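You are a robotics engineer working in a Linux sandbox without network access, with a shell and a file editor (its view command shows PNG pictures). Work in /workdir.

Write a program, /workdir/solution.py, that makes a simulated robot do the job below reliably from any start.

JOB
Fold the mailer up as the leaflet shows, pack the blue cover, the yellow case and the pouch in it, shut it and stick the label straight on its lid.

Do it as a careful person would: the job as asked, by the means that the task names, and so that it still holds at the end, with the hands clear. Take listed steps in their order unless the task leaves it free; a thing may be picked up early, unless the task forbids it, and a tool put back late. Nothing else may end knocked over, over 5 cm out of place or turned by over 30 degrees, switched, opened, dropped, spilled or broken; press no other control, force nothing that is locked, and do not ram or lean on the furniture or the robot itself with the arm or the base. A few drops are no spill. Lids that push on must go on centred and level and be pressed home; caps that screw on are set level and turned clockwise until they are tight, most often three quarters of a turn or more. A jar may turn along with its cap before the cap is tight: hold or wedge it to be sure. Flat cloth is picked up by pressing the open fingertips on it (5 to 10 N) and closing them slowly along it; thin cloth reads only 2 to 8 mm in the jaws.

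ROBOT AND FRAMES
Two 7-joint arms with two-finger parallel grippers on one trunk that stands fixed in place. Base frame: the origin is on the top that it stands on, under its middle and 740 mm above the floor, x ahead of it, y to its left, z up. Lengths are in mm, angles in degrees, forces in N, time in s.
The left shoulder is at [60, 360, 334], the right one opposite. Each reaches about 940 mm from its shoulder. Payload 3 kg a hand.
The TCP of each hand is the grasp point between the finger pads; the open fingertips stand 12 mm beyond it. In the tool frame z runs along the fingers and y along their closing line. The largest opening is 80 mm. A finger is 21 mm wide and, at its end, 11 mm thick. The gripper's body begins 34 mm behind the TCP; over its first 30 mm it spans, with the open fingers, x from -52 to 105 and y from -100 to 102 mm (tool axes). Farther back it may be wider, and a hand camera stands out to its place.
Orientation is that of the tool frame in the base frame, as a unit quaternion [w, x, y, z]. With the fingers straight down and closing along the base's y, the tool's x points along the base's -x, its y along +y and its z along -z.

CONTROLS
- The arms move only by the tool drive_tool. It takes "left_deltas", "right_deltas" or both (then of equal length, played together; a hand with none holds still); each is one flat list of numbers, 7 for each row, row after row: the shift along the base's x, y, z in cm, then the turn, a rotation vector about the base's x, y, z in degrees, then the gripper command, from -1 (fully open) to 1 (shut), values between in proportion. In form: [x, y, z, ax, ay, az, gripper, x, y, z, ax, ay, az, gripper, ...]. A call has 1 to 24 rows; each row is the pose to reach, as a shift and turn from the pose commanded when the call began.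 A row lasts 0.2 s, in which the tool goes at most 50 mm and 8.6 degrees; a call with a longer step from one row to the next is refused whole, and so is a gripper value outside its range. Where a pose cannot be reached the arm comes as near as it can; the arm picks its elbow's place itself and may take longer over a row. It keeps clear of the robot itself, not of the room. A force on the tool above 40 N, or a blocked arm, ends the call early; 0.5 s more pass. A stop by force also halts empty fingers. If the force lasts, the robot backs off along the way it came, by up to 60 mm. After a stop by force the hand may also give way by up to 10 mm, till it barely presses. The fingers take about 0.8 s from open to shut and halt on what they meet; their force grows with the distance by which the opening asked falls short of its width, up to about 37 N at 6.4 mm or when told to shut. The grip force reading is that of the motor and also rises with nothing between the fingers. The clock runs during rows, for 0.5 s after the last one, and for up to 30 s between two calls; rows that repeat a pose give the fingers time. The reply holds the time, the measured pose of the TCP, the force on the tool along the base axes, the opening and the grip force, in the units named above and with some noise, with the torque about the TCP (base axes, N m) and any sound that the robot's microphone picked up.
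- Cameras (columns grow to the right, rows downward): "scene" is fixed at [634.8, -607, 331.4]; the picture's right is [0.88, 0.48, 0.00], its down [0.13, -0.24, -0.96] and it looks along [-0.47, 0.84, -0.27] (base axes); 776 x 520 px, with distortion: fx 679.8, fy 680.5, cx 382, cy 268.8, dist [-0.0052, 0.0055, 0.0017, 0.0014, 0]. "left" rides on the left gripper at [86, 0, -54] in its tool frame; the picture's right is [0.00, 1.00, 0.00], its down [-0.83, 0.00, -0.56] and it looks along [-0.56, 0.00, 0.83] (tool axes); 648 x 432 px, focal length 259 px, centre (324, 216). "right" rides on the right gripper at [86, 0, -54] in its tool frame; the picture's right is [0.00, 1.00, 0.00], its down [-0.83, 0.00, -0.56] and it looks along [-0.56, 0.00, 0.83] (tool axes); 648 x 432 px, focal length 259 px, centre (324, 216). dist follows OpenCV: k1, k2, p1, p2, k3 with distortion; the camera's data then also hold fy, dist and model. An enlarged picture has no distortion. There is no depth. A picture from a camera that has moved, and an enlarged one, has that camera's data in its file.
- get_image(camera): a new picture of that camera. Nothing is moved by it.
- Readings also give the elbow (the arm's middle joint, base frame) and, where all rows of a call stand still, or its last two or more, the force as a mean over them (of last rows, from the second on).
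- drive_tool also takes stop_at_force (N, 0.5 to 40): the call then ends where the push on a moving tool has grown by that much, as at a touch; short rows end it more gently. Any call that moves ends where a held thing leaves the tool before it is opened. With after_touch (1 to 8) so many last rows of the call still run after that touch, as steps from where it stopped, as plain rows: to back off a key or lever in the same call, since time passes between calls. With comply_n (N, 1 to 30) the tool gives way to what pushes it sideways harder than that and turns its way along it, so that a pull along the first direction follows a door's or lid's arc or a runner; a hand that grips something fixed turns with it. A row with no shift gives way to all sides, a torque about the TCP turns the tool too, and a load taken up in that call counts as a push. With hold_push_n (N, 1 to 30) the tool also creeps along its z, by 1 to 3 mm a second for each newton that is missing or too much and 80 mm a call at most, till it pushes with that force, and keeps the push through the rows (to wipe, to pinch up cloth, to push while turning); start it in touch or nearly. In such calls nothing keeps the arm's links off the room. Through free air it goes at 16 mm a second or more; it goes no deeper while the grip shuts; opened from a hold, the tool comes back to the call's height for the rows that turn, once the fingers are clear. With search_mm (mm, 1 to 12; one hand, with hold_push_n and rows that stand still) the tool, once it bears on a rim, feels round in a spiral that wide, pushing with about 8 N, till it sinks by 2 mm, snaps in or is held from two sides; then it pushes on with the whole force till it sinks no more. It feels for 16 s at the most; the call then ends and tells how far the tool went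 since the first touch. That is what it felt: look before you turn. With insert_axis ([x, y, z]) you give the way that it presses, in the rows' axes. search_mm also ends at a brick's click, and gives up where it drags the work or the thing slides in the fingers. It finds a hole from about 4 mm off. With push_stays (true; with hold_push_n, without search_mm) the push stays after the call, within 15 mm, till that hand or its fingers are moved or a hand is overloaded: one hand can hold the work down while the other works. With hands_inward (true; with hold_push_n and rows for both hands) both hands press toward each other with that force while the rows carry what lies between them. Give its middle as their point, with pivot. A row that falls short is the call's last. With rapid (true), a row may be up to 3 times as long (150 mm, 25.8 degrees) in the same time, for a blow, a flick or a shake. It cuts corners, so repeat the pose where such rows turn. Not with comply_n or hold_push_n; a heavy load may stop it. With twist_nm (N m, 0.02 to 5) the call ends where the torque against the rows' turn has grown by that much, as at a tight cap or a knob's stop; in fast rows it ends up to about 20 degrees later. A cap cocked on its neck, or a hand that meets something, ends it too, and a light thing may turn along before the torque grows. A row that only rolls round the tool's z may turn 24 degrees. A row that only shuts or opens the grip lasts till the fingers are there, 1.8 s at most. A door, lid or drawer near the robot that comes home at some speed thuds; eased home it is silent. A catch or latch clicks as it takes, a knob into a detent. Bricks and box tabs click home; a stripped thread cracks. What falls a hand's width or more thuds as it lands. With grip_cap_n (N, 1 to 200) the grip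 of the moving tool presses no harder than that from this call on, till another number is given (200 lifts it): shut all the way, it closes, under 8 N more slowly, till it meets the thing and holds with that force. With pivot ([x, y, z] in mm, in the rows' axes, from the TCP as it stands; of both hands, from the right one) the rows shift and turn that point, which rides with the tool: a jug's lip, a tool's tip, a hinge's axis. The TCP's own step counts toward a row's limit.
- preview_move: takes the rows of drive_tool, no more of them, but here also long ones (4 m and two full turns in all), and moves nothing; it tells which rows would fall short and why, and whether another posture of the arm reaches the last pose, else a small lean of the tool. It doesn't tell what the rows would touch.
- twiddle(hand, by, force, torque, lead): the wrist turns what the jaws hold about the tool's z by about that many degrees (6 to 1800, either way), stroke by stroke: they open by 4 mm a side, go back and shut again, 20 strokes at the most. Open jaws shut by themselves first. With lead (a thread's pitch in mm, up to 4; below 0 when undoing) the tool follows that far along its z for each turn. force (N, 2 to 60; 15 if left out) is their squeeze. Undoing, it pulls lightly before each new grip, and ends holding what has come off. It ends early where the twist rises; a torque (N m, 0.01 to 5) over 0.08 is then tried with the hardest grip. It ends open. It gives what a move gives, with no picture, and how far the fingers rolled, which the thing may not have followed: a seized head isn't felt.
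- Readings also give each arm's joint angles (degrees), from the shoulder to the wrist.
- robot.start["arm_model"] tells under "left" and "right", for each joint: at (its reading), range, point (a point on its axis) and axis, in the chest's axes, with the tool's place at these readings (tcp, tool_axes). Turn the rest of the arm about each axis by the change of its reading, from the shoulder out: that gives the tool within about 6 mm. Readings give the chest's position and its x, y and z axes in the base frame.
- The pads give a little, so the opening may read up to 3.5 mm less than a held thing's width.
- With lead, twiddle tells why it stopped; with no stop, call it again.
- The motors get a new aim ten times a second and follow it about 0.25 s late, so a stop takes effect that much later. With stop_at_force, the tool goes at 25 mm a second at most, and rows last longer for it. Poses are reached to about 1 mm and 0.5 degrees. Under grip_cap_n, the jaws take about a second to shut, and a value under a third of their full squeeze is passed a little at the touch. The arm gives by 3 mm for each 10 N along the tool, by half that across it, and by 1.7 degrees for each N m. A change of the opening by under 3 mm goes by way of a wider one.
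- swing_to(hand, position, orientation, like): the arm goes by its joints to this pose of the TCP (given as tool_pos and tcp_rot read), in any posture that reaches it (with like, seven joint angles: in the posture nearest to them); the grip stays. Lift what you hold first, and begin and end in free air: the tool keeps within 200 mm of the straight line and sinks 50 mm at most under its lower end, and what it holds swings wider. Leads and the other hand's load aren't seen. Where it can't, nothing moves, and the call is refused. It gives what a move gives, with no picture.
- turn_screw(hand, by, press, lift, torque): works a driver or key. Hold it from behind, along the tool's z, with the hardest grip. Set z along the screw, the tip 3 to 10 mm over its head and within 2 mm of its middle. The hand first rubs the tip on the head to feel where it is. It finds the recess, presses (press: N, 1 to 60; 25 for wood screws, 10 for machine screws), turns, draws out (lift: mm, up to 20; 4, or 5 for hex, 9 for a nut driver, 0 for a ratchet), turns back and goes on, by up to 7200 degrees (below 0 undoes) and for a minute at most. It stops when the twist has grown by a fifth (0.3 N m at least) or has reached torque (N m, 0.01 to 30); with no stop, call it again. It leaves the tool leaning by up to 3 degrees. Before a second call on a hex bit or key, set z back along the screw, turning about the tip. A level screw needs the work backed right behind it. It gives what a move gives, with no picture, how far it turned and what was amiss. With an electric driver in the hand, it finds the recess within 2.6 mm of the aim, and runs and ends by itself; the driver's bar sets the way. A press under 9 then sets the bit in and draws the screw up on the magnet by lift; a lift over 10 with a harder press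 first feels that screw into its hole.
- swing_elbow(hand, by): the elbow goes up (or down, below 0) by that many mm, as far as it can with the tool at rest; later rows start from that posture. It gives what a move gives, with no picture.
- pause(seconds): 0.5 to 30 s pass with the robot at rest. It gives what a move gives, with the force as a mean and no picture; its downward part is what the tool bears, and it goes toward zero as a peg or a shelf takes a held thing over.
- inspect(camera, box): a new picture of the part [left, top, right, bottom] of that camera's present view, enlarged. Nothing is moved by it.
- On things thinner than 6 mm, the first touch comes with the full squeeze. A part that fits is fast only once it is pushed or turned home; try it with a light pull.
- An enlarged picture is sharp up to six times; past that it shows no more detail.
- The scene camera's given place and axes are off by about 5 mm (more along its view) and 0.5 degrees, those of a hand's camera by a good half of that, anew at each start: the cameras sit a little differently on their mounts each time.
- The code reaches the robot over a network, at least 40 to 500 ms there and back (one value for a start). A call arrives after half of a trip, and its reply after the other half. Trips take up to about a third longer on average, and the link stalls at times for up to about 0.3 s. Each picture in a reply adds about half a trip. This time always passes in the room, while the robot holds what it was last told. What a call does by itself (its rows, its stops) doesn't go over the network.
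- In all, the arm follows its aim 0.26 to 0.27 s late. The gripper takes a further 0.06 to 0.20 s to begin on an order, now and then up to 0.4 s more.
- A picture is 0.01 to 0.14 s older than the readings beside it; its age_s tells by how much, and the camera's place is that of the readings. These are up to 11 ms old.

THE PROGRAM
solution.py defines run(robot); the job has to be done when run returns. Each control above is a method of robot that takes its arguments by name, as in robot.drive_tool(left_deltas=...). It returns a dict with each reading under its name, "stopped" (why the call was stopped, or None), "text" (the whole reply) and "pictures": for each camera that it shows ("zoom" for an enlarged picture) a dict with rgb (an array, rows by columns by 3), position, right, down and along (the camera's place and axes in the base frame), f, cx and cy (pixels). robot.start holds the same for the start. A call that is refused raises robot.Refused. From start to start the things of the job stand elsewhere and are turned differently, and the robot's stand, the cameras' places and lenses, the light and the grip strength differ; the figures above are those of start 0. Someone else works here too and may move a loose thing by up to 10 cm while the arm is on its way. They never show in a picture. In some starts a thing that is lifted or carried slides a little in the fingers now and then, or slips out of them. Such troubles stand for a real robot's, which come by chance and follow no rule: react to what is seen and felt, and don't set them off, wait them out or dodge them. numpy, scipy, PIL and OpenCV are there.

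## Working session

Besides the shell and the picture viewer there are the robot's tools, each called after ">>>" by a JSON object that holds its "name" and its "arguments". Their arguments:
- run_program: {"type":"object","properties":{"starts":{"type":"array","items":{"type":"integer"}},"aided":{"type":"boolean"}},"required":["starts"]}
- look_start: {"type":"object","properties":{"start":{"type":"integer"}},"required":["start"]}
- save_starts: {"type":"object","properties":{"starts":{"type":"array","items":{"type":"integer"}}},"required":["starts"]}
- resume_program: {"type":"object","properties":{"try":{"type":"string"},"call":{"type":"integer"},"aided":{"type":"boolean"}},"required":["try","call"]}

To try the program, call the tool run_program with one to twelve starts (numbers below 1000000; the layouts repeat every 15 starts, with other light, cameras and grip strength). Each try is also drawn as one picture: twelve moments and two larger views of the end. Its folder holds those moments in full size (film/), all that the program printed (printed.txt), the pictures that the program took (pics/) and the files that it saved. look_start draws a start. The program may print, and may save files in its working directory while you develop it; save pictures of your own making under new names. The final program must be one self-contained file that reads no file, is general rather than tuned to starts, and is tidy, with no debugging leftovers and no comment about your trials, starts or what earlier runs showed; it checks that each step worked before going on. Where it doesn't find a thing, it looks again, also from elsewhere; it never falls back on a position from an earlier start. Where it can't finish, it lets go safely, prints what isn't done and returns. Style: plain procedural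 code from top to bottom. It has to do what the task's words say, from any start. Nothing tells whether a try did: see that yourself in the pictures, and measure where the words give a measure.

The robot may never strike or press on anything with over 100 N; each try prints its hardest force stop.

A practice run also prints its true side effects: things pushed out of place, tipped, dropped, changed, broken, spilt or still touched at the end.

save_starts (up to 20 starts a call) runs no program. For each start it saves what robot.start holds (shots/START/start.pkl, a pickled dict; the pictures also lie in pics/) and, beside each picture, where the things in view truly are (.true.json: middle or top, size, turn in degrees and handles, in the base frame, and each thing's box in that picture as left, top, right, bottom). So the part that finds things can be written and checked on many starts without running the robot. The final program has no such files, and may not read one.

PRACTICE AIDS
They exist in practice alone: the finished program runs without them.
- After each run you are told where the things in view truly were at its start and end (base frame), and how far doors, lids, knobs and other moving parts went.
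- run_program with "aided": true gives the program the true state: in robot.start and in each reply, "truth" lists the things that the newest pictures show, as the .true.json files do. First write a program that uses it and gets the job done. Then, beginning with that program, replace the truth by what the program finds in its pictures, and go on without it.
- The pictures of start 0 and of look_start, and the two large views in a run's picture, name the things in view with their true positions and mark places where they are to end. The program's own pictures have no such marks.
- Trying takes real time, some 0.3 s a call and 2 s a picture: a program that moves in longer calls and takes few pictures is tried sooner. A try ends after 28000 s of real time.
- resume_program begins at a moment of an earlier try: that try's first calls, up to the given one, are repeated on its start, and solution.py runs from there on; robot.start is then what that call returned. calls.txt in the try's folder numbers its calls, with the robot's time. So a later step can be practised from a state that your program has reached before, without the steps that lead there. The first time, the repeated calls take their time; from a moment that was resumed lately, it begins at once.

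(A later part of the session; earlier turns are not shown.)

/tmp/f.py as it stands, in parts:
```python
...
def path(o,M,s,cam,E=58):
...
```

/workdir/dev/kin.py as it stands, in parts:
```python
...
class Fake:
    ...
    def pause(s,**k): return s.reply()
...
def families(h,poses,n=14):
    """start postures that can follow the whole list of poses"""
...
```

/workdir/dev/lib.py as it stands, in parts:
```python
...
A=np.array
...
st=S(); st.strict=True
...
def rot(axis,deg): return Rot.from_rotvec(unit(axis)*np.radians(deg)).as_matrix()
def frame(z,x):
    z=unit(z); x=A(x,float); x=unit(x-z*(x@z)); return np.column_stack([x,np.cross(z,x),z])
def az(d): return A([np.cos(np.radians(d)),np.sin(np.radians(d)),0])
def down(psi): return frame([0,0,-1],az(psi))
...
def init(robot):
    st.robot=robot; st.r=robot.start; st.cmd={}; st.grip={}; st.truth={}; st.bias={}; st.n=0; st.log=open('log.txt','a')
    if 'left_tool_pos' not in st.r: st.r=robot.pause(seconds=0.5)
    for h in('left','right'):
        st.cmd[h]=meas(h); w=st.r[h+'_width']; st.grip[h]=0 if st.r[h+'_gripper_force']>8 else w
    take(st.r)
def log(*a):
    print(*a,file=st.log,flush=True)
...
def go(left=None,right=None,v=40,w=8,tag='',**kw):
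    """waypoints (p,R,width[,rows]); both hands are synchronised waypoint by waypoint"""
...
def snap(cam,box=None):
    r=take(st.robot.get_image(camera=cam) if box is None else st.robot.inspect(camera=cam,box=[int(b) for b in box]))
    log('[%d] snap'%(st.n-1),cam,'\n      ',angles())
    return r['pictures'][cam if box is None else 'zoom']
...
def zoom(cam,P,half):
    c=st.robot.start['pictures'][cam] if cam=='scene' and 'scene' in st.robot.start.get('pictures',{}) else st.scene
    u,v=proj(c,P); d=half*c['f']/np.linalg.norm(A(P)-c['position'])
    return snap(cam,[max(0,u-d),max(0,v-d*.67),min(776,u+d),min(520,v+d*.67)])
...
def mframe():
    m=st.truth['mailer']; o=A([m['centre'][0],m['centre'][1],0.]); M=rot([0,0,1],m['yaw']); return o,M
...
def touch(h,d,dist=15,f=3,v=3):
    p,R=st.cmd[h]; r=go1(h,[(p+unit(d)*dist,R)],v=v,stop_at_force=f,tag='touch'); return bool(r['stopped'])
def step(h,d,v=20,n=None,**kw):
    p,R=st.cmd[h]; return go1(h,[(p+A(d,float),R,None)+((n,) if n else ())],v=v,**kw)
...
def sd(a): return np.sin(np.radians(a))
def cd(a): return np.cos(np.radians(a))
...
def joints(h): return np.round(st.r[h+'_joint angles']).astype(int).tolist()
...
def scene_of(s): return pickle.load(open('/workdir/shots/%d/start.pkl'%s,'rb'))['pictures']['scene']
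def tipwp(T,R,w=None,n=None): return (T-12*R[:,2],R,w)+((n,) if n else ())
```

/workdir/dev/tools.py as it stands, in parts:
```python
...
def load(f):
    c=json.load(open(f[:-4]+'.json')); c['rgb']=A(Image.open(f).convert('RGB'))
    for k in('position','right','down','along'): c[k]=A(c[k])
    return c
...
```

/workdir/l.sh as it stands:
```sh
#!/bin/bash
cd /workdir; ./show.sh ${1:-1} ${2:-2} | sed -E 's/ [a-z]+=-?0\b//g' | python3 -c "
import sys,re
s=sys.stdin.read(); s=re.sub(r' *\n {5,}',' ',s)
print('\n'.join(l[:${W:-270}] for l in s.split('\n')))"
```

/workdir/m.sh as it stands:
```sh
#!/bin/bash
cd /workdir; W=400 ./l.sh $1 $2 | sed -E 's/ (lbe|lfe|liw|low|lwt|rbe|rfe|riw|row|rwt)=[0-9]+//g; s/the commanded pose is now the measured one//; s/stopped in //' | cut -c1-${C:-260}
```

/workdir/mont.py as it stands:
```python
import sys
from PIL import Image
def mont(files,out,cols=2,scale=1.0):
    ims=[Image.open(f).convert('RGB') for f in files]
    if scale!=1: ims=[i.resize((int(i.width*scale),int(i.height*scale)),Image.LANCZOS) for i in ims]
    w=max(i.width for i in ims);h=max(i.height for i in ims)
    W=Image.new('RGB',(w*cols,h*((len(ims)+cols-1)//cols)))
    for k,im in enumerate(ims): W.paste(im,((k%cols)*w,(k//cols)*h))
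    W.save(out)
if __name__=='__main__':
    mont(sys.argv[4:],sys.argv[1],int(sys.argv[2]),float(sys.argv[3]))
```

View /tmp/a.png

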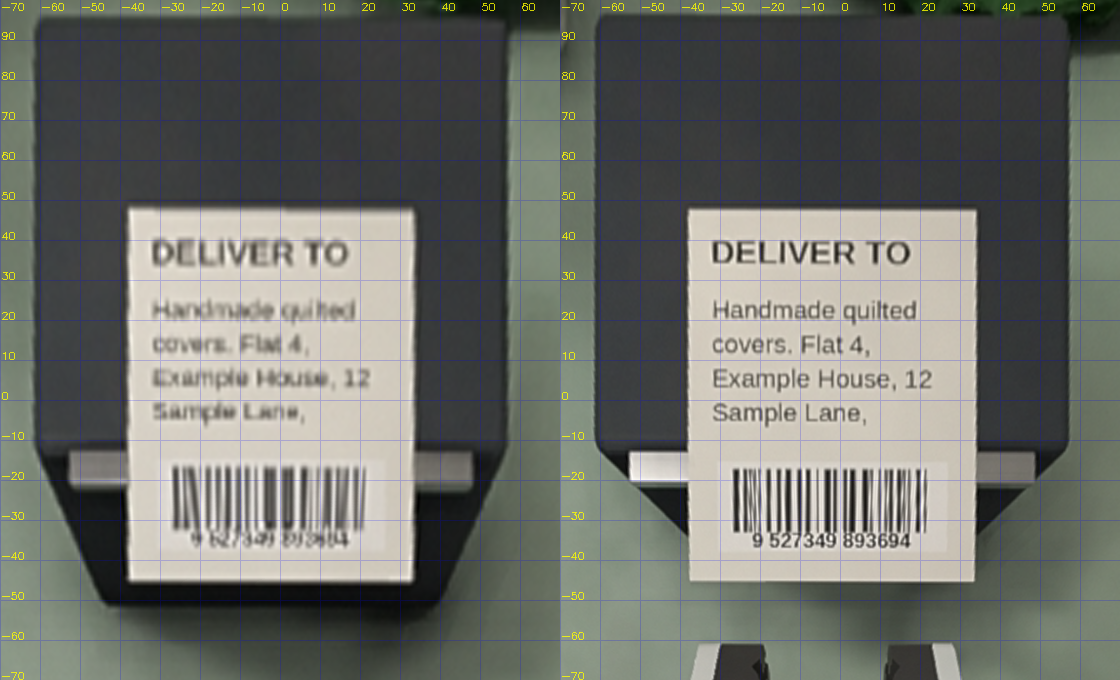

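```bash
cd /workdir; cat >> dev/stg.py <<'E'
def lab(c,u,p,out=0,up=0,w=None,n=None,deep=14,cam=1):
    """fingertips `deep` inside the label's free edge"""
    return tipwp(c+(45-deep+out)*u+up*Z,frame(-u*cd(p)-Z*sd(p),cam*np.cross(Z,u)),w,n)
E
cat > /tmp/k.py <<'E'
import sys; sys.path.insert(0,'/workdir/dev')
from stg import *; import kin
o=A([304,103,0.]); M=rot(Z,-4)
for x,y,yw in[(233,601,101),(286,633,123),(231,586,60),(148,624,63)]:
  c=A([x,y,75.]); u=az(yw-90); print(x,y,yw)
  for cam in(1,-1):
    P=[lab(c,u,28,60,10,cam=cam),lab(c,u,28,cam=cam),lab(c,u,28,40,80,cam=cam),lab(A([400,350,200]),az(-20),40,cam=cam),lab(A([380,150,200]),az(-70),40,cam=cam),lab(o+66*Z,-M[:,1],40,0,70,cam=cam),lab(o+66*Z,-M[:,1],35,0,5,cam=cam)]
    print(' cam',cam); kin.families('left',[p[:2] for p in P],8)
E
python3 /tmp/k.py
```

```text
233 601 101
 cam 1
    [-37, 32, 4, 119, -21, 90, -99] -> [24, 36, 39, 123, -42, 89, -90] margin 44
    [-2, 37, -31, 120, -6, 86, -113] -> [43, 30, 20, 124, -33, 83, -97] margin 43
 cam -1
    [-9, 35, -25, 120, -9, 86, 70] -> [77, 29, -14, 126, -20, 76, 72] margin 43
    [19, 50, -53, 120, 9, 86, 52] -> [93, 32, -30, 126, -12, 74, 65] margin 43
286 633 123
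 cam 1
    [-21, 47, -25, 96, 4, 101, -108] -> [36, 32, 27, 124, -36, 85, -95] margin 45
 cam -1
    [-12, 51, -36, 96, 10, 102, 67] -> [86, 30, -22, 126, -16, 75, 68] margin 44
231 586 60
 cam 1
    [-9, 20, -4, 142, -38, 75, -103] -> [32, 33, 31, 124, -38, 86, -93] margin 25
    [23, 24, -34, 143, -28, 69, -112] -> [50, 29, 13, 125, -30, 81, -99] margin 24
 cam -1
    [-17, 20, 3, 142, -39, 76, 78] -> [57, 28, 6, 125, -28, 80, 78] margin 25
    [28, 25, -38, 144, -26, 68, 66] -> [80, 29, -16, 126, -19, 76, 71] margin 23
148 624 63
 cam 1
    [-18, 15, -7, 152, -46, 69, -102] -> [31, 33, 32, 124, -38, 86, -93] margin 16
    [21, 20, -43, 154, -36, 62, -110] -> [52, 29, 11, 125, -30, 81, -100] margin 15
 cam -1
    [-30, 15, 5, 152, -48, 72, 80] -> [51, 29, 12, 125, -30, 81, 80] margin 16
    [13, 18, -36, 153, -39, 64, 72] -> [73, 29, -10, 126, -22, 77, 73] margin 15
```

```bash
cd /workdir; cat > solution.py <<'E'
import sys; sys.path.insert(0,'/workdir/dev')
from stg import *
def run(robot):
    init(robot); st.scene=scene_of(11); st.grip['right']=80; st.grip['left']=80
    snap('scene'); o,M=mframe(); X,Y,Z=M.T
    c=A([233,601,76.]); u=az(11)
    p=st.cmd['left'][0]
    go(left=[(p+50*Y,None),(p+90*Y+100*X+80*Z,None)],right=[(st.cmd['right'][0]+60*Z,None),(A([300,-300,250]),None)])
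    go(left=[lab(c,u,30,120,70,30)]); go(left=[lab(c,u,30,40,0,30),(None,None,None,2)]); snap('left')
    go(left=[lab(c,u,30),(None,None,None,2)],v=10); snap('left'); log(joints('left')); zoom('scene',c,90)
    go(left=[lab(c,u,30,w=0,n=5)],tag='pinch'); zoom('scene',c,90); snap('left')
    go(left=[lab(c,u,30,5,15)],v=4,tag='lift'); zoom('scene',c,90); log(st.truth['label'])
    go(left=[lab(c,u,30,20,45)],v=4,tag='lift'); zoom('scene',c,90); log(st.truth['label'])
    go(left=[lab(c,u,30,60,80)],v=10,tag='lift'); pause(2); zoom('scene',c+60*u+60*Z,90); snap('left'); log(st.truth['label'])
    g=o+22*X+7*Y+65*Z
    go(left=[lab(A([400,350,200]),az(-20),38),lab(A([380,150,200]),az(-70),38),lab(g,-Y,38,15,70),(None,None,None,2)],v=25,w=6); zoom('scene',g+30*Z,110); snap('left'); log(st.truth['label'])
E
```

```text
(no output)
```

>>> {"name": "resume_program", "arguments": {"try": "054_start11", "call": 226, "aided": true}}

```text
start 11: the program ran to its end; ended at 545 s after 23 calls; force stops 0; side effects: order label is still touched; picture: runs/057_start11/film.png
truly, at the start (base frame, mm): mailer middle [254.0, 264.0, 2.0], turned 91.0 degrees; blue cover middle [135.0, -120.0, 14.0], turned 88.0 degrees; mailer inside top [250.0, 263.0, 3.0], turned 91.0 degrees; yellow case middle [212.0, -122.0, 14.0], turned 88.0 degrees; pouch middle [285.0, -124.0, 14.0], turned 88.0 degrees; label middle [233.0, 601.0, 75.0], turned 101.0 degrees; mailer right front ear middle [341.0, 397.0, 2.0], turned to -0.0 degrees (shut 90.0, open 0.0); mailer right inner wall middle [250.0, 473.0, 2.0], turned to 0.0 degrees (shut 90.0, open 0.0); mailer right wall top middle [251.0, 438.0, 2.0], turned to 0.0 degrees (shut 90.0, open 0.0); mailer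 right outer wall middle [251.0, 403.0, 2.0], turned to -0.0 degrees (shut 90.0, open 0.0); mailer front wall middle [345.0, 265.0, 2.0], turned to -0.0 degrees (shut 90.0, open 0.0); label feeder middle [196.0, 594.0, 38.0], turned 101.0 degrees; mailer left front ear middle [346.0, 134.0, 2.0], turned to -0.0 degrees (shut 90.0, open 0.0); mailer right back ear middle [162.0, 393.0, 2.0], turned to 0.0 degrees (shut 90.0, open 0.0)
truly, at the end (base frame, mm): mailer middle [304.0, 104.0, 2.0], turned -4.0 degrees; label middle [321.0, 87.0, 113.0], turned -3.0 degrees; mailer lid middle [304.0, 109.0, 62.0], turned to 95.2 degrees (shut 90.0, open 0.0); mailer front wall middle [300.0, 42.0, 33.0], turned to 84.1 degrees (shut 90.0, open 0.0); mailer tuck flap middle [300.0, 50.0, 32.0], turned to 83.8 degrees (shut 90.0, open 0.0); mailer right wall top middle [409.0, 97.0, 65.0], turned to 89.3 degrees (shut 90.0, open 0.0); mailer right front ear middle [406.0, 61.0, 34.0], turned to 89.5 degrees (shut 90.0, open 0.0); mailer right lid wing middle [401.0, 102.0, 39.0], turned to 89.1 degrees (shut 90.0, open 0.0); mailer right inner wall middle [405.0, 97.0, 34.0], turned to 90.0 degrees (shut 90.0, open 0.0); mailer right outer wall middle [412.0, 97.0, 33.0], turned to 89.5 degrees (shut 90.0, open 0.0); mailer left wall top middle [199.0, 112.0, 65.0], turned to 80.0 degrees (shut 90.0, open 0.0); mailer back wall middle [308.0, 165.0, 33.0], turned to 87.1 degrees (shut 90.0, open 0.0); mailer left front ear middle [197.0, 76.0, 34.0], turned to 89.5 degrees (shut 90.0, open 0.0); mailer left inner wall middle [203.0, 112.0, 35.0], turned to 99.2 degrees (shut 90.0, open 0.0); mailer left outer wall middle [196.0, 112.0, 33.0], turned to 89.6 degrees (shut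 90.0, open 0.0); order tray middle [211.0, -74.0, 6.0], turned 82.0 degrees
truly, parts that move: mailer right front ear turns from 90 (shut) to 0 (open) degrees: -0 at the start, -0 to 89.5 on the way, 89.5 at the end; mailer right inner wall turns from 90 (shut) to 0 (open) degrees: 0 at the start, 0 to 90 on the way, 90 at the end; mailer right wall top turns from 90 (shut) to 0 (open) degrees: 0 at the start, 0 to 89.3 on the way, 89.3 at the end; mailer right outer wall turns from 90 (shut) to 0 (open) degrees: -0 at the start, -0 to 89.5 on the way, 89.5 at the end; mailer front wall turns from 90 (shut) to 0 (open) degrees: -0 at the start, -0 to 84.1 on the way, 84.1 at the end; mailer left front ear turns from 90 (shut) to 0 (open) degrees: -0 at the start, -0 to 89.5 on the way, 89.5 at the end; mailer right back ear turns from 90 (shut) to 0 (open) degrees: 0 at the start, 0 to 89.5 on the way, 89.5 at the end; mailer back wall turns from 90 (shut) to 0 (open) degrees: 87.1 at the start, 87.1 to 87.1 on the way, 87.1 at the end
```

```bash
cd /workdir; C=200 ./m.sh 0.5 4 | sed -E 's/ M\[.*//; s/\| R .*//' | grep -v snap; tail -3 runs/057_start11/calls.txt
```

```text
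runs/057_start11
[2 t520]  | L [449.3, 271.8, 131.2] F[0.1, -0.1, -0.1] w79.5 
[3 t524]  | L [390.3, 631.3, 153.7] F[-0.7, 0.1, 0.3] w29.7 
[4 t525]  | L [315.0, 614.0, 81.0] F[-0.2, 0.5, -0.5] w29.7 
[6 t527]  | L [273.7, 609.4, 82.4] F[-0.2, 0.2, -0.2] w29.7 
[-60, 28, 22, 131, -30, 85, -92]
[9 t529] pinch | L [274.3, 609.7, 88.3] F[0.4, -3.3, 20.7] w0.7 
[12 t531] lift | L [277.8, 609.9, 96.5] F[0.1, 0.2, -1.2] w0.1 
{'name': 'label', 'centre': [236.0, 601.0, 86.0], 'size': [70.0, 90.0, 0.0], 'yaw': 101.0, 'tilt': 11, 'foot_top_z': [75.0, 97.0]}
[14 t533] lift | L [293.2, 613.2, 126.7] F[0.4, -0.7, -0.5] w0.0 
{'name': 'label', 'centre': [257.0, 605.0, 101.0], 'size': [70.0, 90.0, 0.0], 'yaw': 101.0, 'tilt': 37, 'foot_top_z': [75.0, 127.0]}
[16 t535] lift | L [331.8, 622.1, 161.2] F[-1.1, 0.6, -0.2] w0.0 
[17 t538] pause | L [331.8, 622.1, 161.2] F[0.0, -0.2, -0.2] w0.0 
{'name': 'label', 'centre': [295.0, 615.0, 136.0], 'size': [70.0, 90.0, 0.0], 'yaw': 102.0, 'tilt': 37, 'foot_top_z': [110.0, 162.0]}
[20 t543]  | L [379.5, 99.5, 197.6] F[-0.3, 1.1, -0.3] w0.0 
[21 t545]  | L [318.7, 54.3, 143.2] F[-0.2, -0.5, -0.3] w0.0 
{'name': 'label', 'centre': [321.0, 87.0, 113.0], 'size': [70.0, 90.0, 0.0], 'yaw': -3.0, 'tilt': 44, 'foot_top_z': [82.0, 143.0]}

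247 545.2 s drive_tool
248 545.2 s inspect
249 545.3 s get_image
```

View /tmp/a.png

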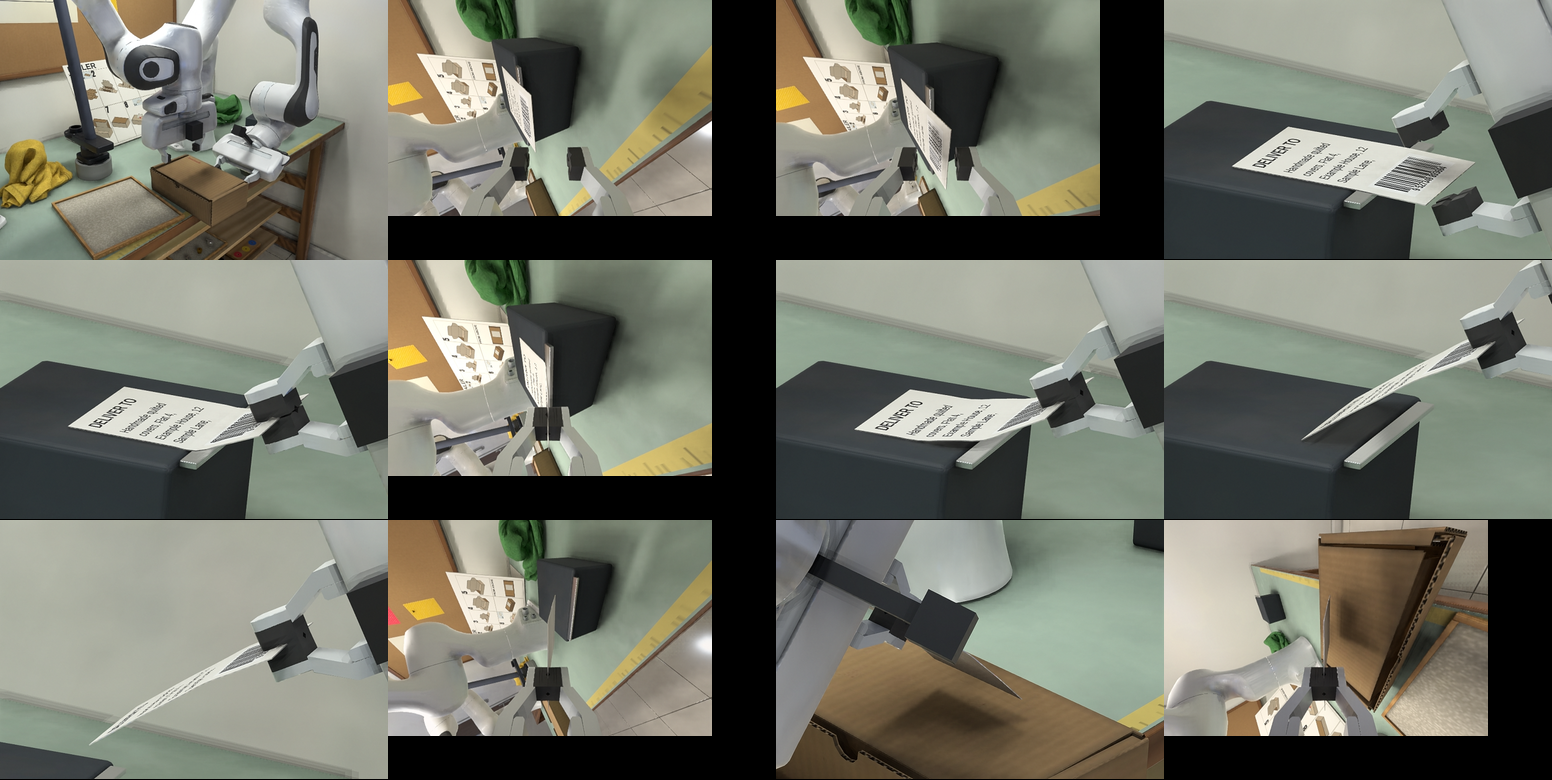

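```bash
cd /workdir
cat > solution.py <<'E'
import sys; sys.path.insert(0,'/workdir/dev')
from stg import *
def run(robot):
    init(robot); st.scene=scene_of(11); st.grip['right']=80; st.grip['left']=0
    snap('scene'); o,M=mframe(); X,Y,Z=M.T
    g=o+22*X+7*Y+63.5*Z
    def see(): zoom('scene',g+10*Z,90); log(st.truth['label'])
    go(left=[lab(g,-Y,34,-19,62),(None,None,None,2)],v=10); see()
    go(left=[lab(g,-Y,34,-18,48),lab(g,-Y,34,-10,37)],v=4); see()
    go(left=[lab(g,-Y,34,-5,24),lab(g,-Y,34,-2,13),(None,None,None,4)],v=4); see(); snap('left')
    go(left=[lab(g,-Y,34,-2,18,16,5)],tag='open'); see()
    go(left=[lab(g,-Y,34,10,18,16)],v=3,tag='out'); see()
    go(left=[lab(g,-Y,34,30,18,16)],v=3,tag='out'); see()
    go(left=[lab(g,-Y,34,50,60,16)],v=10,tag='out'); see()
    go(left=[lab(g,-Y,34,50,150,16),(A([480,100,250]),None)]); see()
E
```

```text
(no output)
```

>>> {"name": "resume_program", "arguments": {"try": "057_start11", "call": 249, "aided": true}}

```text
start 11: the program crashed; ended at 559 s after 16 calls; force stops 0; side effects: none; picture: runs/058_start11/film.png
truly, at the start (base frame, mm): mailer middle [254.0, 264.0, 2.0], turned 91.0 degrees; blue cover middle [135.0, -120.0, 14.0], turned 88.0 degrees; mailer inside top [250.0, 263.0, 3.0], turned 91.0 degrees; yellow case middle [212.0, -122.0, 14.0], turned 88.0 degrees; pouch middle [285.0, -124.0, 14.0], turned 88.0 degrees; label middle [233.0, 601.0, 75.0], turned 101.0 degrees; mailer right front ear middle [341.0, 397.0, 2.0], turned to -0.0 degrees (shut 90.0, open 0.0); mailer right inner wall middle [250.0, 473.0, 2.0], turned to 0.0 degrees (shut 90.0, open 0.0); mailer right wall top middle [251.0, 438.0, 2.0], turned to 0.0 degrees (shut 90.0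, open 0.0); mailer right outer wall middle [251.0, 403.0, 2.0], turned to -0.0 degrees (shut 90.0, open 0.0); mailer front wall middle [345.0, 265.0, 2.0], turned to -0.0 degrees (shut 90.0, open 0.0); label feeder middle [196.0, 594.0, 38.0], turned 101.0 degrees; mailer left front ear middle [346.0, 134.0, 2.0], turned to -0.0 degrees (shut 90.0, open 0.0); mailer right back ear middle [162.0, 393.0, 2.0], turned to 0.0 degrees (shut 90.0, open 0.0)
truly, at the end (base frame, mm): mailer middle [305.0, 87.0, 2.0], turned -8.0 degrees; blue cover middle [305.0, 85.0, 11.0], turned -9.0 degrees; label middle [330.0, 91.0, 64.0], turned -7.0 degrees; mailer lid middle [306.0, 92.0, 62.0], turned to 95.1 degrees (shut 90.0, open 0.0); mailer tuck flap middle [297.0, 34.0, 32.0], turned to 83.9 degrees (shut 90.0, open 0.0); mailer front wall middle [296.0, 26.0, 33.0], turned to 84.1 degrees (shut 90.0, open 0.0); mailer right wall top middle [409.0, 72.0, 65.0], turned to 89.3 degrees (shut 90.0, open 0.0); mailer right front ear middle [404.0, 37.0, 34.0], turned to 89.5 degrees (shut 90.0, open 0.0); mailer right lid wing middle [402.0, 78.0, 39.0], turned to 89.1 degrees (shut 90.0, open 0.0); mailer right inner wall middle [405.0, 73.0, 34.0], turned to 90.1 degrees (shut 90.0, open 0.0); mailer right outer wall middle [413.0, 72.0, 33.0], turned to 89.5 degrees (shut 90.0, open 0.0); mailer back wall middle [314.0, 147.0, 33.0], turned to 87.1 degrees (shut 90.0, open 0.0); mailer left wall top middle [201.0, 102.0, 65.0], turned to 80.0 degrees (shut 90.0, open 0.0); mailer left inner wall middle [205.0, 102.0, 35.0], turned to 99.3 degrees (shut 90.0, open 0.0); order tray middle [211.0, -74.0, 6.0], turned 82.0 degrees; yellow t-shirt middle [-56.0, -149.0, 37.0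]
truly, parts that move: mailer right front ear turns from 90 (shut) to 0 (open) degrees: -0 at the start, -0 to 89.5 on the way, 89.5 at the end; mailer right inner wall turns from 90 (shut) to 0 (open) degrees: 0 at the start, 0 to 90.1 on the way, 90.1 at the end; mailer right wall top turns from 90 (shut) to 0 (open) degrees: 0 at the start, 0 to 89.3 on the way, 89.3 at the end; mailer right outer wall turns from 90 (shut) to 0 (open) degrees: -0 at the start, -0 to 89.5 on the way, 89.5 at the end; mailer front wall turns from 90 (shut) to 0 (open) degrees: -0 at the start, -0 to 84.1 on the way, 84.1 at the end; mailer left front ear turns from 90 (shut) to 0 (open) degrees: -0 at the start, -0 to 89.5 on the way, 89.5 at the end; mailer right back ear turns from 90 (shut) to 0 (open) degrees: 0 at the start, 0 to 89.5 on the way, 89.5 at the end; mailer back wall turns from 90 (shut) to 0 (open) degrees: 87.1 at the start, 87.1 to 87.1 on the way, 87.1 at the end
stopped: out
```

```bash
cd /workdir; C=330 ./m.sh 0.5 4 | sed -E 's/ (bw|fw|l|rlw|llw|tft)=[0-9]+//g; s/\| R [^w]*w80.0//' | grep -v snap; tail -3 runs/058_start11/calls.txt
```

```text
runs/058_start11
[2 t547]  | L [327.8, 88.9, 130.8] F[0.1, -0.2, -0.3] w0.1  M[304, 104, 2] y-4 t0
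{'name': 'label', 'centre': [330.0, 124.0, 103.0], 'size': [70.0, 90.0, 0.0], 'yaw': -3.0, 'tilt': 40, 'foot_top_z': [75.0, 131.0]}
[4 t550]  | L [325.9, 78.8, 105.9] F[-0.3, 0.6, -0.2] w0.1  M[304, 104, 2] y-4 t0
{'name': 'label', 'centre': [328.0, 119.0, 86.0], 'size': [70.0, 90.0, 0.0], 'yaw': -3.0, 'tilt': 26, 'foot_top_z': [66.0, 106.0]}
[6 t552]  | L [325.2, 69.3, 84.1] F[-0.2, 0.6, -0.2] w0.1  M[303, 104, 2] y-4 t0
{'name': 'label', 'centre': [328.0, 112.0, 75.0], 'size': [70.0, 90.0, 0.0], 'yaw': -3.0, 'tilt': 2, 'foot_top_z': [66.0, 84.0]}
[9 t554] open | L [324.5, 70.3, 87.6] F[0.5, 0.4, -0.5] w15.9  M[303, 103, 2] y-4 t0
{'name': 'label', 'centre': [327.0, 110.0, 74.0], 'size': [70.0, 90.0, 0.0], 'yaw': -3.0, 'tilt': 13, 'foot_top_z': [66.0, 81.0]}
[11 t556] out | L [323.9, 59.5, 88.3] F[0.2, 0.6, -0.3] w15.9  M[304, 93, 2] y-6 t0
{'name': 'label', 'centre': [328.0, 99.0, 74.0], 'size': [70.0, 90.0, 0.0], 'yaw': -5.0, 'tilt': 14, 'foot_top_z': [66.0, 82.0]}
[13 t558] out | L [321.0, 38.6, 87.7] F[0.0, 0.3, -0.8] w15.9  M[305, 87, 2] y-8 t0
{'name': 'label', 'centre': [330.0, 91.0, 64.0], 'size': [70.0, 90.0, 0.0], 'yaw': -7.0, 'tilt': 4, 'foot_top_z': [62.0, 67.0]}
   REACH left [  1.8  15.8 -33.7] ['left hand out of reach, approached as far as the arm can: row 2 (row 2: the arm would meet the other arm; short by 8.0 mm and 0.0 degrees)']
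[15 t559] out | L [321.9, 34.5, 96.5] F[0.4, -1.2, 0.0] w15.9  left hand out of reach, approached as far as the arm can:row 2 (row 2: the arm would meet the other arm; short by 8.0 mm and 0.0 degrees) M[305, 87, 2] y-8 t0
stopped: out

263 557.7 s inspect
264 558.7 s drive_tool
265 558.7 s get_image
```

View /tmp/a.png

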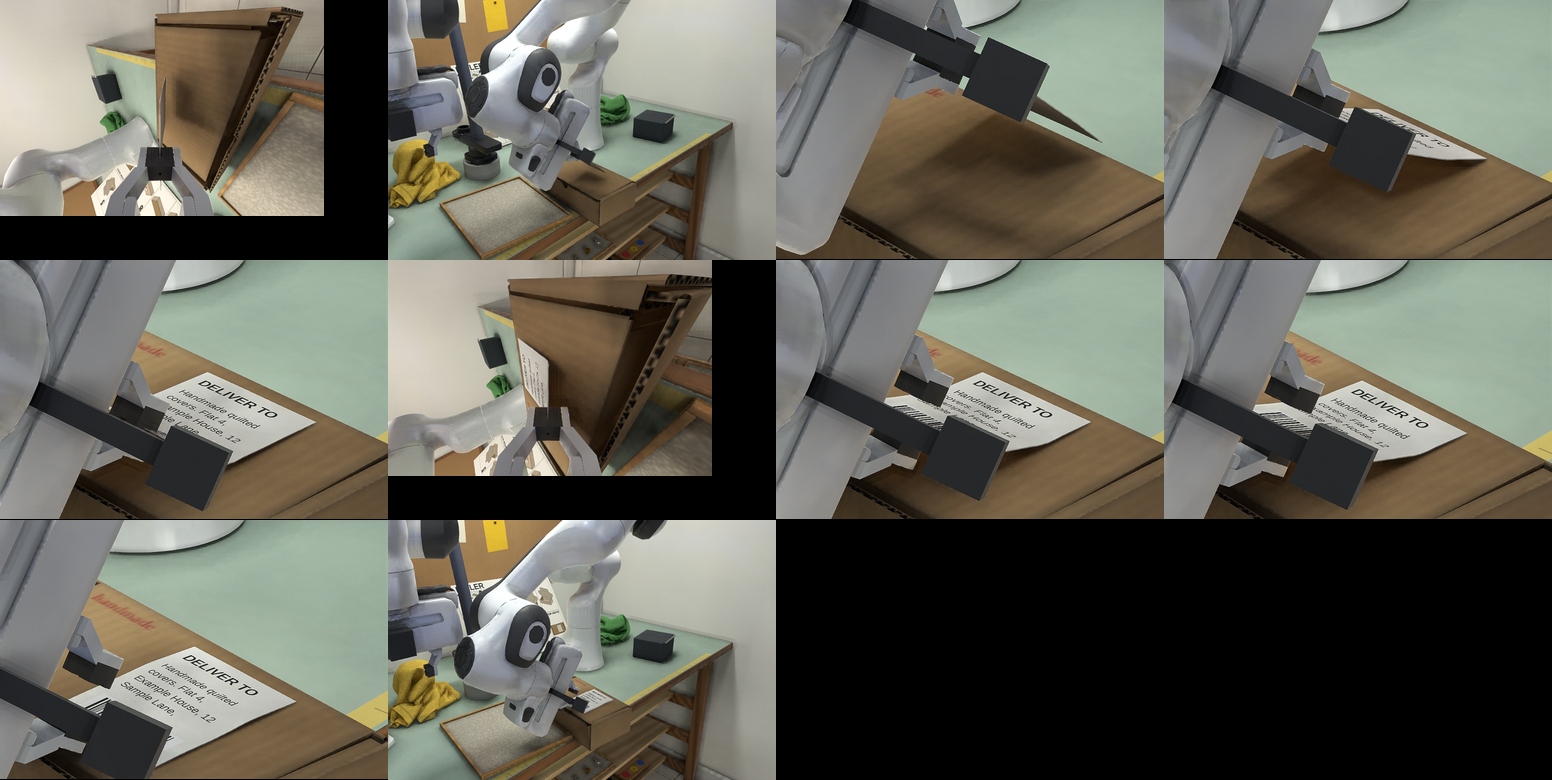

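```bash
cd /workdir
cat > solution.py <<'E'
import sys; sys.path.insert(0,'/workdir/dev')
from stg import *
def run(robot):
    init(robot); st.strict=False
    o,M=mframe(); X,Y,Z=M.T
    for N,v,x,y,w in[(5,8,0,30,60),(12,8,0,30,60),(25,8,0,30,60),(12,20,0,30,60),(12,3,0,30,60),(12,8,-150,30,0)]:
        snap('scene'); o,M=mframe(); X,Y,Z=M.T
        R=down(180); p=o+x*X+y*Y+15*Z
        go(right=[(p+60*Z,R,w),(p+5*Z,R),(None,None,None,2)]); touch('right',-Z,v=2)
        p=st.cmd['right'][0]
        go(right=[(p,R,None,4),(p+A([40,0,0]),R)],v=v,hold_push_n=N,tag='drag %s'%[N,v,x,y,w]); step('right',40*Z)
        snap('scene'); log('MOVED',N,v,(mframe()[0]-o).round(),st.truth['mailer']['yaw'])
E
```

```text
(no output)
```

>>> {"name": "run_program", "arguments": {"starts": [4,7], "aided": true}}

```text
start 4: the program ran to its end; ended at 45 s after 36 calls; force stops 5, the hardest at 48 N; side effects: none; picture: runs/059_start4/film.png
truly, at the start (base frame, mm): mailer middle [219.0, 200.0, 2.0], turned 59.0 degrees; blue cover middle [314.0, -185.0, 14.0], turned -93.0 degrees; mailer inside top [216.0, 202.0, 3.0], turned 59.0 degrees; yellow case middle [237.0, -181.0, 14.0], turned -93.0 degrees; pouch middle [164.0, -178.0, 14.0], turned -93.0 degrees; label middle [248.0, 559.0, 75.0], turned 105.0 degrees; mailer front wall middle [297.0, 153.0, 2.0], turned to 0.0 degrees (shut 90.0, open 0.0); mailer right inner wall middle [328.0, 379.0, 2.0], turned to 0.0 degrees (shut 90.0, open 0.0); mailer right wall top middle [310.0, 349.0, 2.0], turned to 0.0 degrees (shut 90.0, open 0.0); mailer left front ear middle [228.0, 41.0, 2.0], turned to -0.0 degrees (shut 90.0, open 0.0); mailer right front ear middle [364.0, 266.0, 2.0],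 turned to -0.0 degrees (shut 90.0, open 0.0); mailer right outer wall middle [292.0, 319.0, 2.0], turned to -0.0 degrees (shut 90.0, open 0.0); label feeder middle [211.0, 549.0, 38.0], turned 105.0 degrees; order tray middle [242.0, -182.0, 6.0], turned -93.0 degrees; mailer right back ear middle [211.0, 358.0, 2.0], turned to 0.0 degrees (shut 90.0, open 0.0); mailer left outer wall middle [147.0, 80.0, 2.0], turned to -0.0 degrees (shut 90.0, open 0.0)
truly, at the end (base frame, mm): mailer middle [283.0, 213.0, 2.0], turned 62.0 degrees; blue cover middle [314.0, -185.0, 14.0], turned -93.0 degrees; mailer inside top [280.0, 215.0, 3.0], turned 62.0 degrees; yellow case middle [237.0, -181.0, 14.0], turned -93.0 degrees; pouch middle [164.0, -178.0, 14.0], turned -93.0 degrees; label middle [248.0, 559.0, 75.0], turned 105.0 degrees; mailer left outer wall middle [218.0, 90.0, 2.0], turned to -0.0 degrees (shut 90.0, open 0.0); mailer left wall top middle [201.0, 59.0, 2.0], turned to 0.5 degrees (shut 90.0, open 0.0); mailer left back ear middle [143.0, 139.0, 2.0], turned to 0.2 degrees (shut 90.0, open 0.0); mailer left inner wall middle [185.0, 29.0, 2.0], turned to -0.0 degrees (shut 90.0, open 0.0); mailer left front ear middle [301.0, 56.0, 2.0], turned to 0.0 degrees (shut 90.0, open 0.0); mailer left lid wing middle [68.0, 191.0, 2.0], turned to 0.1 degrees (shut 90.0, open 0.0); mailer back wall middle [203.0, 256.0, 2.0], turned to 0.0 degrees (shut 90.0, open 0.0); mailer front wall middle [363.0, 171.0, 2.0], turned to 0.1 degrees (shut 90.0, open 0.0); mailer lid middle [125.0, 297.0, 2.0], turned to 0.0 degrees (shut 90.0, open 0.0); mailer tuck flap middle [49.0, 337.0, 2.0], turned to 0.0 degrees (shut 90.0, open 0.0)
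truly, parts that move: mailer front wall turns from 90 (shut) to 0 (open) degrees: 0 at the start, 0 to 0.1 on the way, 0.1 at the end; mailer right inner wall turns from 90 (shut) to 0 (open) degrees: 0 at the start, 0 to 0 on the way, 0 at the end; mailer right wall top turns from 90 (shut) to 0 (open) degrees: 0 at the start, 0 to 0 on the way, 0 at the end; mailer left front ear turns from 90 (shut) to 0 (open) degrees: -0 at the start, -0 to -0 on the way, 0 at the end; mailer right front ear turns from 90 (shut) to 0 (open) degrees: -0 at the start, -0 to -0 on the way, 0 at the end; mailer right outer wall turns from 90 (shut) to 0 (open) degrees: -0 at the start, -0 to 0.1 on the way, 0 at the end; mailer right back ear turns from 90 (shut) to 0 (open) degrees: 0 at the start, 0 to 0 on the way, 0 at the end; mailer left outer wall turns from 90 (shut) to 0 (open) degrees: -0 at the start, -0 to 0.1 on the way, -0 at the end

start 7: the program ran to its end; ended at 42 s after 36 calls; force stops 0; side effects: none; picture: runs/059_start7/film.png
truly, at the start (base frame, mm): mailer middle [210.0, 211.0, 2.0], turned 92.0 degrees; blue cover middle [175.0, -166.0, 14.0], turned 78.0 degrees; mailer inside top [206.0, 211.0, 3.0], turned 92.0 degrees; yellow case middle [250.0, -182.0, 14.0], turned 78.0 degrees; pouch middle [322.0, -197.0, 14.0], turned 78.0 degrees; label middle [248.0, 551.0, 75.0], turned 97.0 degrees; mailer right front ear middle [295.0, 345.0, 2.0], turned to -0.0 degrees (shut 90.0, open 0.0); label feeder middle [210.0, 546.0, 38.0], turned 97.0 degrees; mailer right inner wall middle [204.0, 420.0, 2.0], turned to 0.0 degrees (shut 90.0, open 0.0); mailer right wall top middle [205.0, 386.0, 2.0], turned to 0.0 degrees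 (shut 90.0, open 0.0); mailer right outer wall middle [206.0, 351.0, 2.0], turned to -0.0 degrees (shut 90.0, open 0.0); mailer front wall middle [301.0, 214.0, 2.0], turned to 0.0 degrees (shut 90.0, open 0.0); mailer right back ear middle [117.0, 340.0, 2.0], turned to 0.0 degrees (shut 90.0, open 0.0); mailer back wall middle [120.0, 208.0, 2.0], turned to -0.0 degrees (shut 90.0, open 0.0)
truly, at the end (base frame, mm): mailer middle [243.0, 214.0, 2.0], turned 94.0 degrees; blue cover middle [175.0, -166.0, 14.0], turned 78.0 degrees; mailer inside top [239.0, 214.0, 3.0], turned 94.0 degrees; yellow case middle [250.0, -182.0, 14.0], turned 78.0 degrees; pouch middle [322.0, -197.0, 14.0], turned 78.0 degrees; label middle [248.0, 551.0, 75.0], turned 97.0 degrees; mailer left outer wall middle [253.0, 75.0, 2.0], turned to -0.0 degrees (shut 90.0, open 0.0); mailer left wall top middle [256.0, 40.0, 2.0], turned to 0.5 degrees (shut 90.0, open 0.0); mailer left back ear middle [164.0, 77.0, 2.0], turned to 0.1 degrees (shut 90.0, open 0.0); mailer left inner wall middle [258.0, 6.0, 2.0], turned to -0.0 degrees (shut 90.0, open 0.0); mailer left front ear middle [342.0, 90.0, 2.0], turned to 0.0 degrees (shut 90.0, open 0.0); mailer left lid wing middle [72.0, 81.0, 2.0], turned to 0.1 degrees (shut 90.0, open 0.0); mailer back wall middle [152.0, 208.0, 2.0], turned to 0.0 degrees (shut 90.0, open 0.0); mailer front wall middle [333.0, 221.0, 2.0], turned to 0.0 degrees (shut 90.0, open 0.0); mailer lid middle [64.0, 201.0, 2.0], turned to -0.0 degrees (shut 90.0, open 0.0); order tray middle [245.0, -181.0, 6.0], turned 78.0 degrees
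truly, parts that move: mailer right front ear turns from 90 (shut) to 0 (open) degrees: -0 at the start, -0 to -0 on the way, -0 at the end; mailer right inner wall turns from 90 (shut) to 0 (open) degrees: 0 at the start, 0 to 0 on the way, 0 at the end; mailer right wall top turns from 90 (shut) to 0 (open) degrees: 0 at the start, 0 to 0 on the way, 0 at the end; mailer right outer wall turns from 90 (shut) to 0 (open) degrees: -0 at the start, -0 to -0 on the way, -0 at the end; mailer front wall turns from 90 (shut) to 0 (open) degrees: 0 at the start, 0 to 0 on the way, 0 at the end; mailer right back ear turns from 90 (shut) to 0 (open) degrees: 0 at the start, 0 to 0 on the way, 0 at the end; mailer back wall turns from 90 (shut) to 0 (open) degrees: -0 at the start, -0 to -0 on the way, 0 at the end; mailer left outer wall turns from 90 (shut) to 0 (open) degrees: -0 at the start, -0 to -0 on the way, -0 at the end
```

```bash
cd /workdir; for s in 4 7; do grep -E 'MOVED|drag|touch' runs/059_start$s/log.txt | sed -E 's/\| L [^|]*//' | cut -c1-230; done; grep -n -i drag runs/0{05,06,07,08,09,10,11,12}*/solution.py | head
```

```text
[3 t5] touch | R [192.7, 215.7, 15.1] F[-0.3, -0.2, 0.3] w59.7 STOP:touch  
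[4 t8] drag [5, 8, 0, 30, 60] | R [230.6, 214.5, 15.1] F[0.0, -1.1, 1.7] w59.7 STOP:stopped in row 9 (right hand): the force on the tool passed its limit at 40 N (the readings are from after the stop); the commanded pose is now th
MOVED 5 8 [12.  1.  0.] 59.0
[9 t13] touch | R [205.1, 217.7, 14.8] F[-0.4, -0.4, 0.2] w59.7 STOP:touch  
[10 t15] drag [12, 8, 0, 30, 60] | R [210.0, 218.6, 15.0] F[0.4, -0.7, 1.9] w59.7 STOP:stopped in row 7 (right hand): the force on the tool passed its limit at 40 N (the readings are from after the stop); the commanded pose is now
MOVED 12 8 [2. 1. 0.] 59.0
[15 t20] touch | R [207.3, 217.4, 15.2] F[0.3, -0.1, 1.0] w59.7 STOP:touch  
[16 t22] drag [25, 8, 0, 30, 60] | R [211.0, 222.4, 15.1] F[0.3, -0.4, 0.8] w59.7 STOP:stopped in row 7 (right hand): the force on the tool passed its limit at 48 N (the readings are from after the stop); the commanded pose is now
MOVED 25 8 [3. 2. 0.] 59.0
[21 t27] touch | R [210.2, 219.8, 15.3] F[0.9, -0.5, 0.7] w59.6 STOP:touch  
[22 t29] drag [12, 20, 0, 30, 60] | R [215.5, 221.4, 15.1] F[0.0, 0.2, -0.3] w59.6 STOP:stopped in row 6 (right hand): the force on the tool passed its limit at 40 N (the readings are from after the stop); the commanded pose is no
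MOVED 12 20 [11.  2.  0.] 59.0
[27 t34] touch | R [220.9, 222.3, 15.0] F[0.7, 0.8, -0.4] w59.6 STOP:touch  
[28 t36] drag [12, 3, 0, 30, 60] | R [227.8, 223.2, 14.9] F[0.3, -1.2, -0.6] w59.7 STOP:stopped in row 9 (right hand): the force on the tool passed its limit at 40 N (the readings are from after the stop); the commanded pose is no
MOVED 12 3 [4. 1. 0.] 59.0
[33 t41] touch | R [147.7, 94.3, 15.2] F[0.5, 0.7, 0.3] w0.3 STOP:touch  
[34 t44] drag [12, 8, -150, 30, 0] | R [186.9, 96.1, 14.9] F[-4.2, -0.1, 11.8] w0.3  
MOVED 12 8 [32.  6.  0.] 62.0
[3 t7] touch | R [184.3, 206.4, 71.9] F[-0.4, -0.6, 0.3] w59.8 right hand out of reach, approached as far as the arm can:row 4 (row 4: the arm would meet the robot's body; short by 3.0 mm and 0.0 degrees) 
[4 t8] drag [5, 8, 0, 30, 60] | R [184.4, 206.4, 71.9] F[0.4, -0.3, -0.1] w59.8 right hand out of reach, approached as far as the arm can:row 1 (row 1: the arm would meet the robot's body; short by 0.0 mm and 0.0 degrees) 
MOVED 5 8 [0. 0. 0.] 92.0
[9 t12] touch | R [183.0, 209.2, 89.6] F[0.8, 0.8, 0.0] w59.8 right hand out of reach, approached as far as the arm can:row 2 (row 2: the arm would meet the robot's body; short by 3.0 mm and 0.0 degrees) 
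[10 t13] drag [12, 8, 0, 30, 60] | R [183.0, 209.1, 89.6] F[-0.8, 0.0, 0.2] w59.8 right hand out of reach, approached as far as the arm can:row 1 (row 1: the arm would meet the robot's body; short by 0.0 mm and 0.0 degrees) 
MOVED 12 8 [0. 0. 0.] 92.0
[15 t18] touch | R [182.2, 209.3, 108.9] F[-0.4, 0.5, 0.8] w59.8 right hand out of reach, approached as far as the arm can:row 3 (row 3: the arm would meet the robot's body; short by 4.0 mm and 0.0 degrees) 
[16 t20] drag [25, 8, 0, 30, 60] | R [181.8, 209.7, 88.6] F[-0.2, 0.6, -0.3] w59.8 right hand out of reach, approached as far as the arm can:row 4 (row 4: the arm would meet the robot's body; short by 0.0 mm and 0.0 degrees) 
MOVED 25 8 [0. 0. 0.] 92.0
[21 t24] touch | R [180.7, 208.7, 117.4] F[-1.3, -0.5, -0.5] w59.8 right hand out of reach, approached as far as the arm can:row 2 (row 2: the arm would meet the robot's body; short by 3.0 mm and 0.0 degrees) 
[22 t25] drag [12, 20, 0, 30, 60] | R [180.7, 208.7, 117.4] F[0.6, 0.3, -0.3] w59.8 right hand out of reach, approached as far as the arm can:row 1 (row 1: the arm would meet the robot's body; short by 0.0 mm and 0.0 degrees) 
MOVED 12 20 [0. 0. 0.] 92.0
[27 t30] touch | R [180.6, 209.0, 118.1] F[-0.1, 0.3, 0.3] w59.8 right hand out of reach, approached as far as the arm can:row 2 (row 2: the arm would meet the robot's body; short by 3.0 mm and 0.0 degrees) 
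[28 t31] drag [12, 3, 0, 30, 60] | R [180.6, 209.0, 118.1] F[0.0, 0.2, -0.6] w59.8 right hand out of reach, approached as far as the arm can:row 1 (row 1: the arm would meet the robot's body; short by 0.0 mm and 0.0 degrees) 
MOVED 12 3 [0. 0. 0.] 92.0
[33 t37] touch | R [185.4, 60.4, 15.3] F[0.0, 0.4, 0.4] w0.0 STOP:touch  
[34 t40] drag [12, 8, -150, 30, 0] | R [224.7, 62.5, 15.1] F[-5.5, -0.9, 11.6] w0.0  
MOVED 12 8 [33.  3.  0.] 94.0
runs/009_start1/solution.py:13:    go(right=[(p1+A([40,0,0]),R,80)],v=5,hold_push_n=6,tag='drag')
runs/009_start1/solution.py:15:    go(right=[(p1+A([20,0,0]),R,80)],v=5,hold_push_n=12,tag='drag')
runs/010_start1/solution.py:12:    go(right=[(p1+A([40,0,0]),R,80)],v=5,hold_push_n=6,tag='drag')
runs/010_start1/solution.py:14:    go(right=[(p1+A([20,0,0]),R,80)],v=5,hold_push_n=12,tag='drag')
```

```bash
cd /workdir
python3 mont.py /tmp/a.png 5 0.42 $(for i in $(seq 0 14); do echo shots/$i/pics/000_scene.png; done); python3 - <<'E'
import pickle,numpy as np
for s in range(15):
    d=pickle.load(open('/workdir/shots/%d/start.pkl'%s,'rb')); P=d['pictures']
    print(s,d['left_tool_pos'],d['right_tool_pos'],d['left_tcp_rot'],d['chest position'],[ (round(P[c]['f']),P[c]['cx'],P[c].get('dist')) for c in('left','right')],np.round(P['scene']['position']),round(P['scene']['f']))
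print(P['left'].keys(),P['scene'].keys())
E
```

```text
0 [356.5, 536.5, 259.5] [553.3, 101.8, 256.3] [0.0, 0.0, 1.0, 0.0] [0.2, 0.2, 334.1] [(259, 324.0, None), (259, 324.0, None)] [ 635. -607.  331.] 680
1 [395.6, 530.0, 266.5] [578.4, 16.9, 303.0] [0.0, 0.0, 1.0, 0.0] [0.0, 0.1, 333.8] [(259, 324.0, None), (259, 324.0, None)] [ 663. -476.  652.] 678
2 [513.3, 433.3, 313.0] [694.2, -359.9, 240.7] [0.0, 0.0, 1.0, 0.0] [0.1, -0.1, 334.1] [(259, 324.0, None), (259, 324.0, None)] [ 676. -863.  338.] 708
3 [323.5, 401.3, 324.5] [652.6, 47.2, 286.4] [0.0, 0.0, 1.0, 0.0] [-0.0, 0.2, 334.1] [(259, 324.0, None), (259, 324.0, None)] [ 862. -437.  436.] 708
4 [459.7, 428.0, 318.1] [484.9, 21.7, 255.5] [0.0, 0.0, 1.0, 0.0] [0.0, 0.2, 334.2] [(259, 324.0, None), (259, 324.0, None)] [ 464. -734.  390.] 629
5 [386.5, 495.3, 238.0] [638.7, 21.3, 256.1] [0.0, 0.0, 1.0, 0.0] [-0.1, 0.0, 334.0] [(259, 324.0, None), (259, 324.0, None)] [ 726. -603.  315.] 708
6 [397.6, 476.6, 344.7] [587.0, 109.1, 262.8] [0.0, 0.0, 1.0, 0.0] [-0.1, 0.1, 333.9] [(259, 324.0, None), (259, 324.0, None)] [ 537. -535.  649.] 647
7 [361.1, 412.2, 317.3] [694.4, -360.2, 240.8] [0.0, 0.0, 1.0, 0.0] [-0.1, -0.1, 334.0] [(259, 324.0, None), (259, 324.0, None)] [ 689. -802.  558.] 708
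8 [381.0, 422.5, 314.4] [554.4, 79.2, 250.5] [0.0, 0.0, 1.0, 0.0] [0.0, -0.1, 334.1] [(259, 324.0, None), (259, 324.0, None)] [ 569. -460.  707.] 529
9 [412.3, 530.2, 250.8] [476.9, 88.9, 273.1] [0.0, 0.0, 1.0, 0.0] [0.1, -0.0, 334.0] [(259, 324.0, None), (259, 324.0, None)] [ 725. -568.  389.] 708
10 [367.3, 459.0, 322.6] [586.5, 83.1, 280.2] [0.0, 0.0, 1.0, 0.0] [0.0, 0.0, 333.9] [(259, 324.0, None), (259, 324.0, None)] [ 864. -419.  411.] 708
11 [449.7, 481.0, 300.9] [617.8, 78.4, 279.9] [0.0, 0.0, 1.0, 0.0] [0.2, 0.0, 334.1] [(259, 324.0, None), (259, 324.0, None)] [ 814. -454.  467.] 694
12 [417.0, 467.0, 242.4] [550.8, 26.2, 276.6] [0.0, 0.0, 1.0, 0.0] [-0.0, -0.1, 333.9] [(259, 324.0, None), (259, 324.0, None)] [ 720. -543.  458.] 684
13 [362.7, 448.1, 311.4] [558.3, 41.1, 336.0] [0.0, 0.0, 1.0, 0.0] [0.1, 0.1, 334.2] [(259, 324.0, None), (259, 324.0, None)] [ 1198. -1712.   634.] 708
14 [326.7, 446.6, 320.2] [603.1, 63.7, 250.0] [0.0, 0.0, 1.0, 0.0] [-0.1, -0.0, 334.0] [(259, 324.0, None), (259, 324.0, None)] [ 725. -529.  407.] 708
dict_keys(['position', 'right', 'down', 'along', 'f', 'cx', 'cy', 'age_s', 'rgb']) dict_keys(['position', 'right', 'down', 'along', 'f', 'cx', 'cy', 'fy', 'dist', 'model', 'age_s', 'rgb'])
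```

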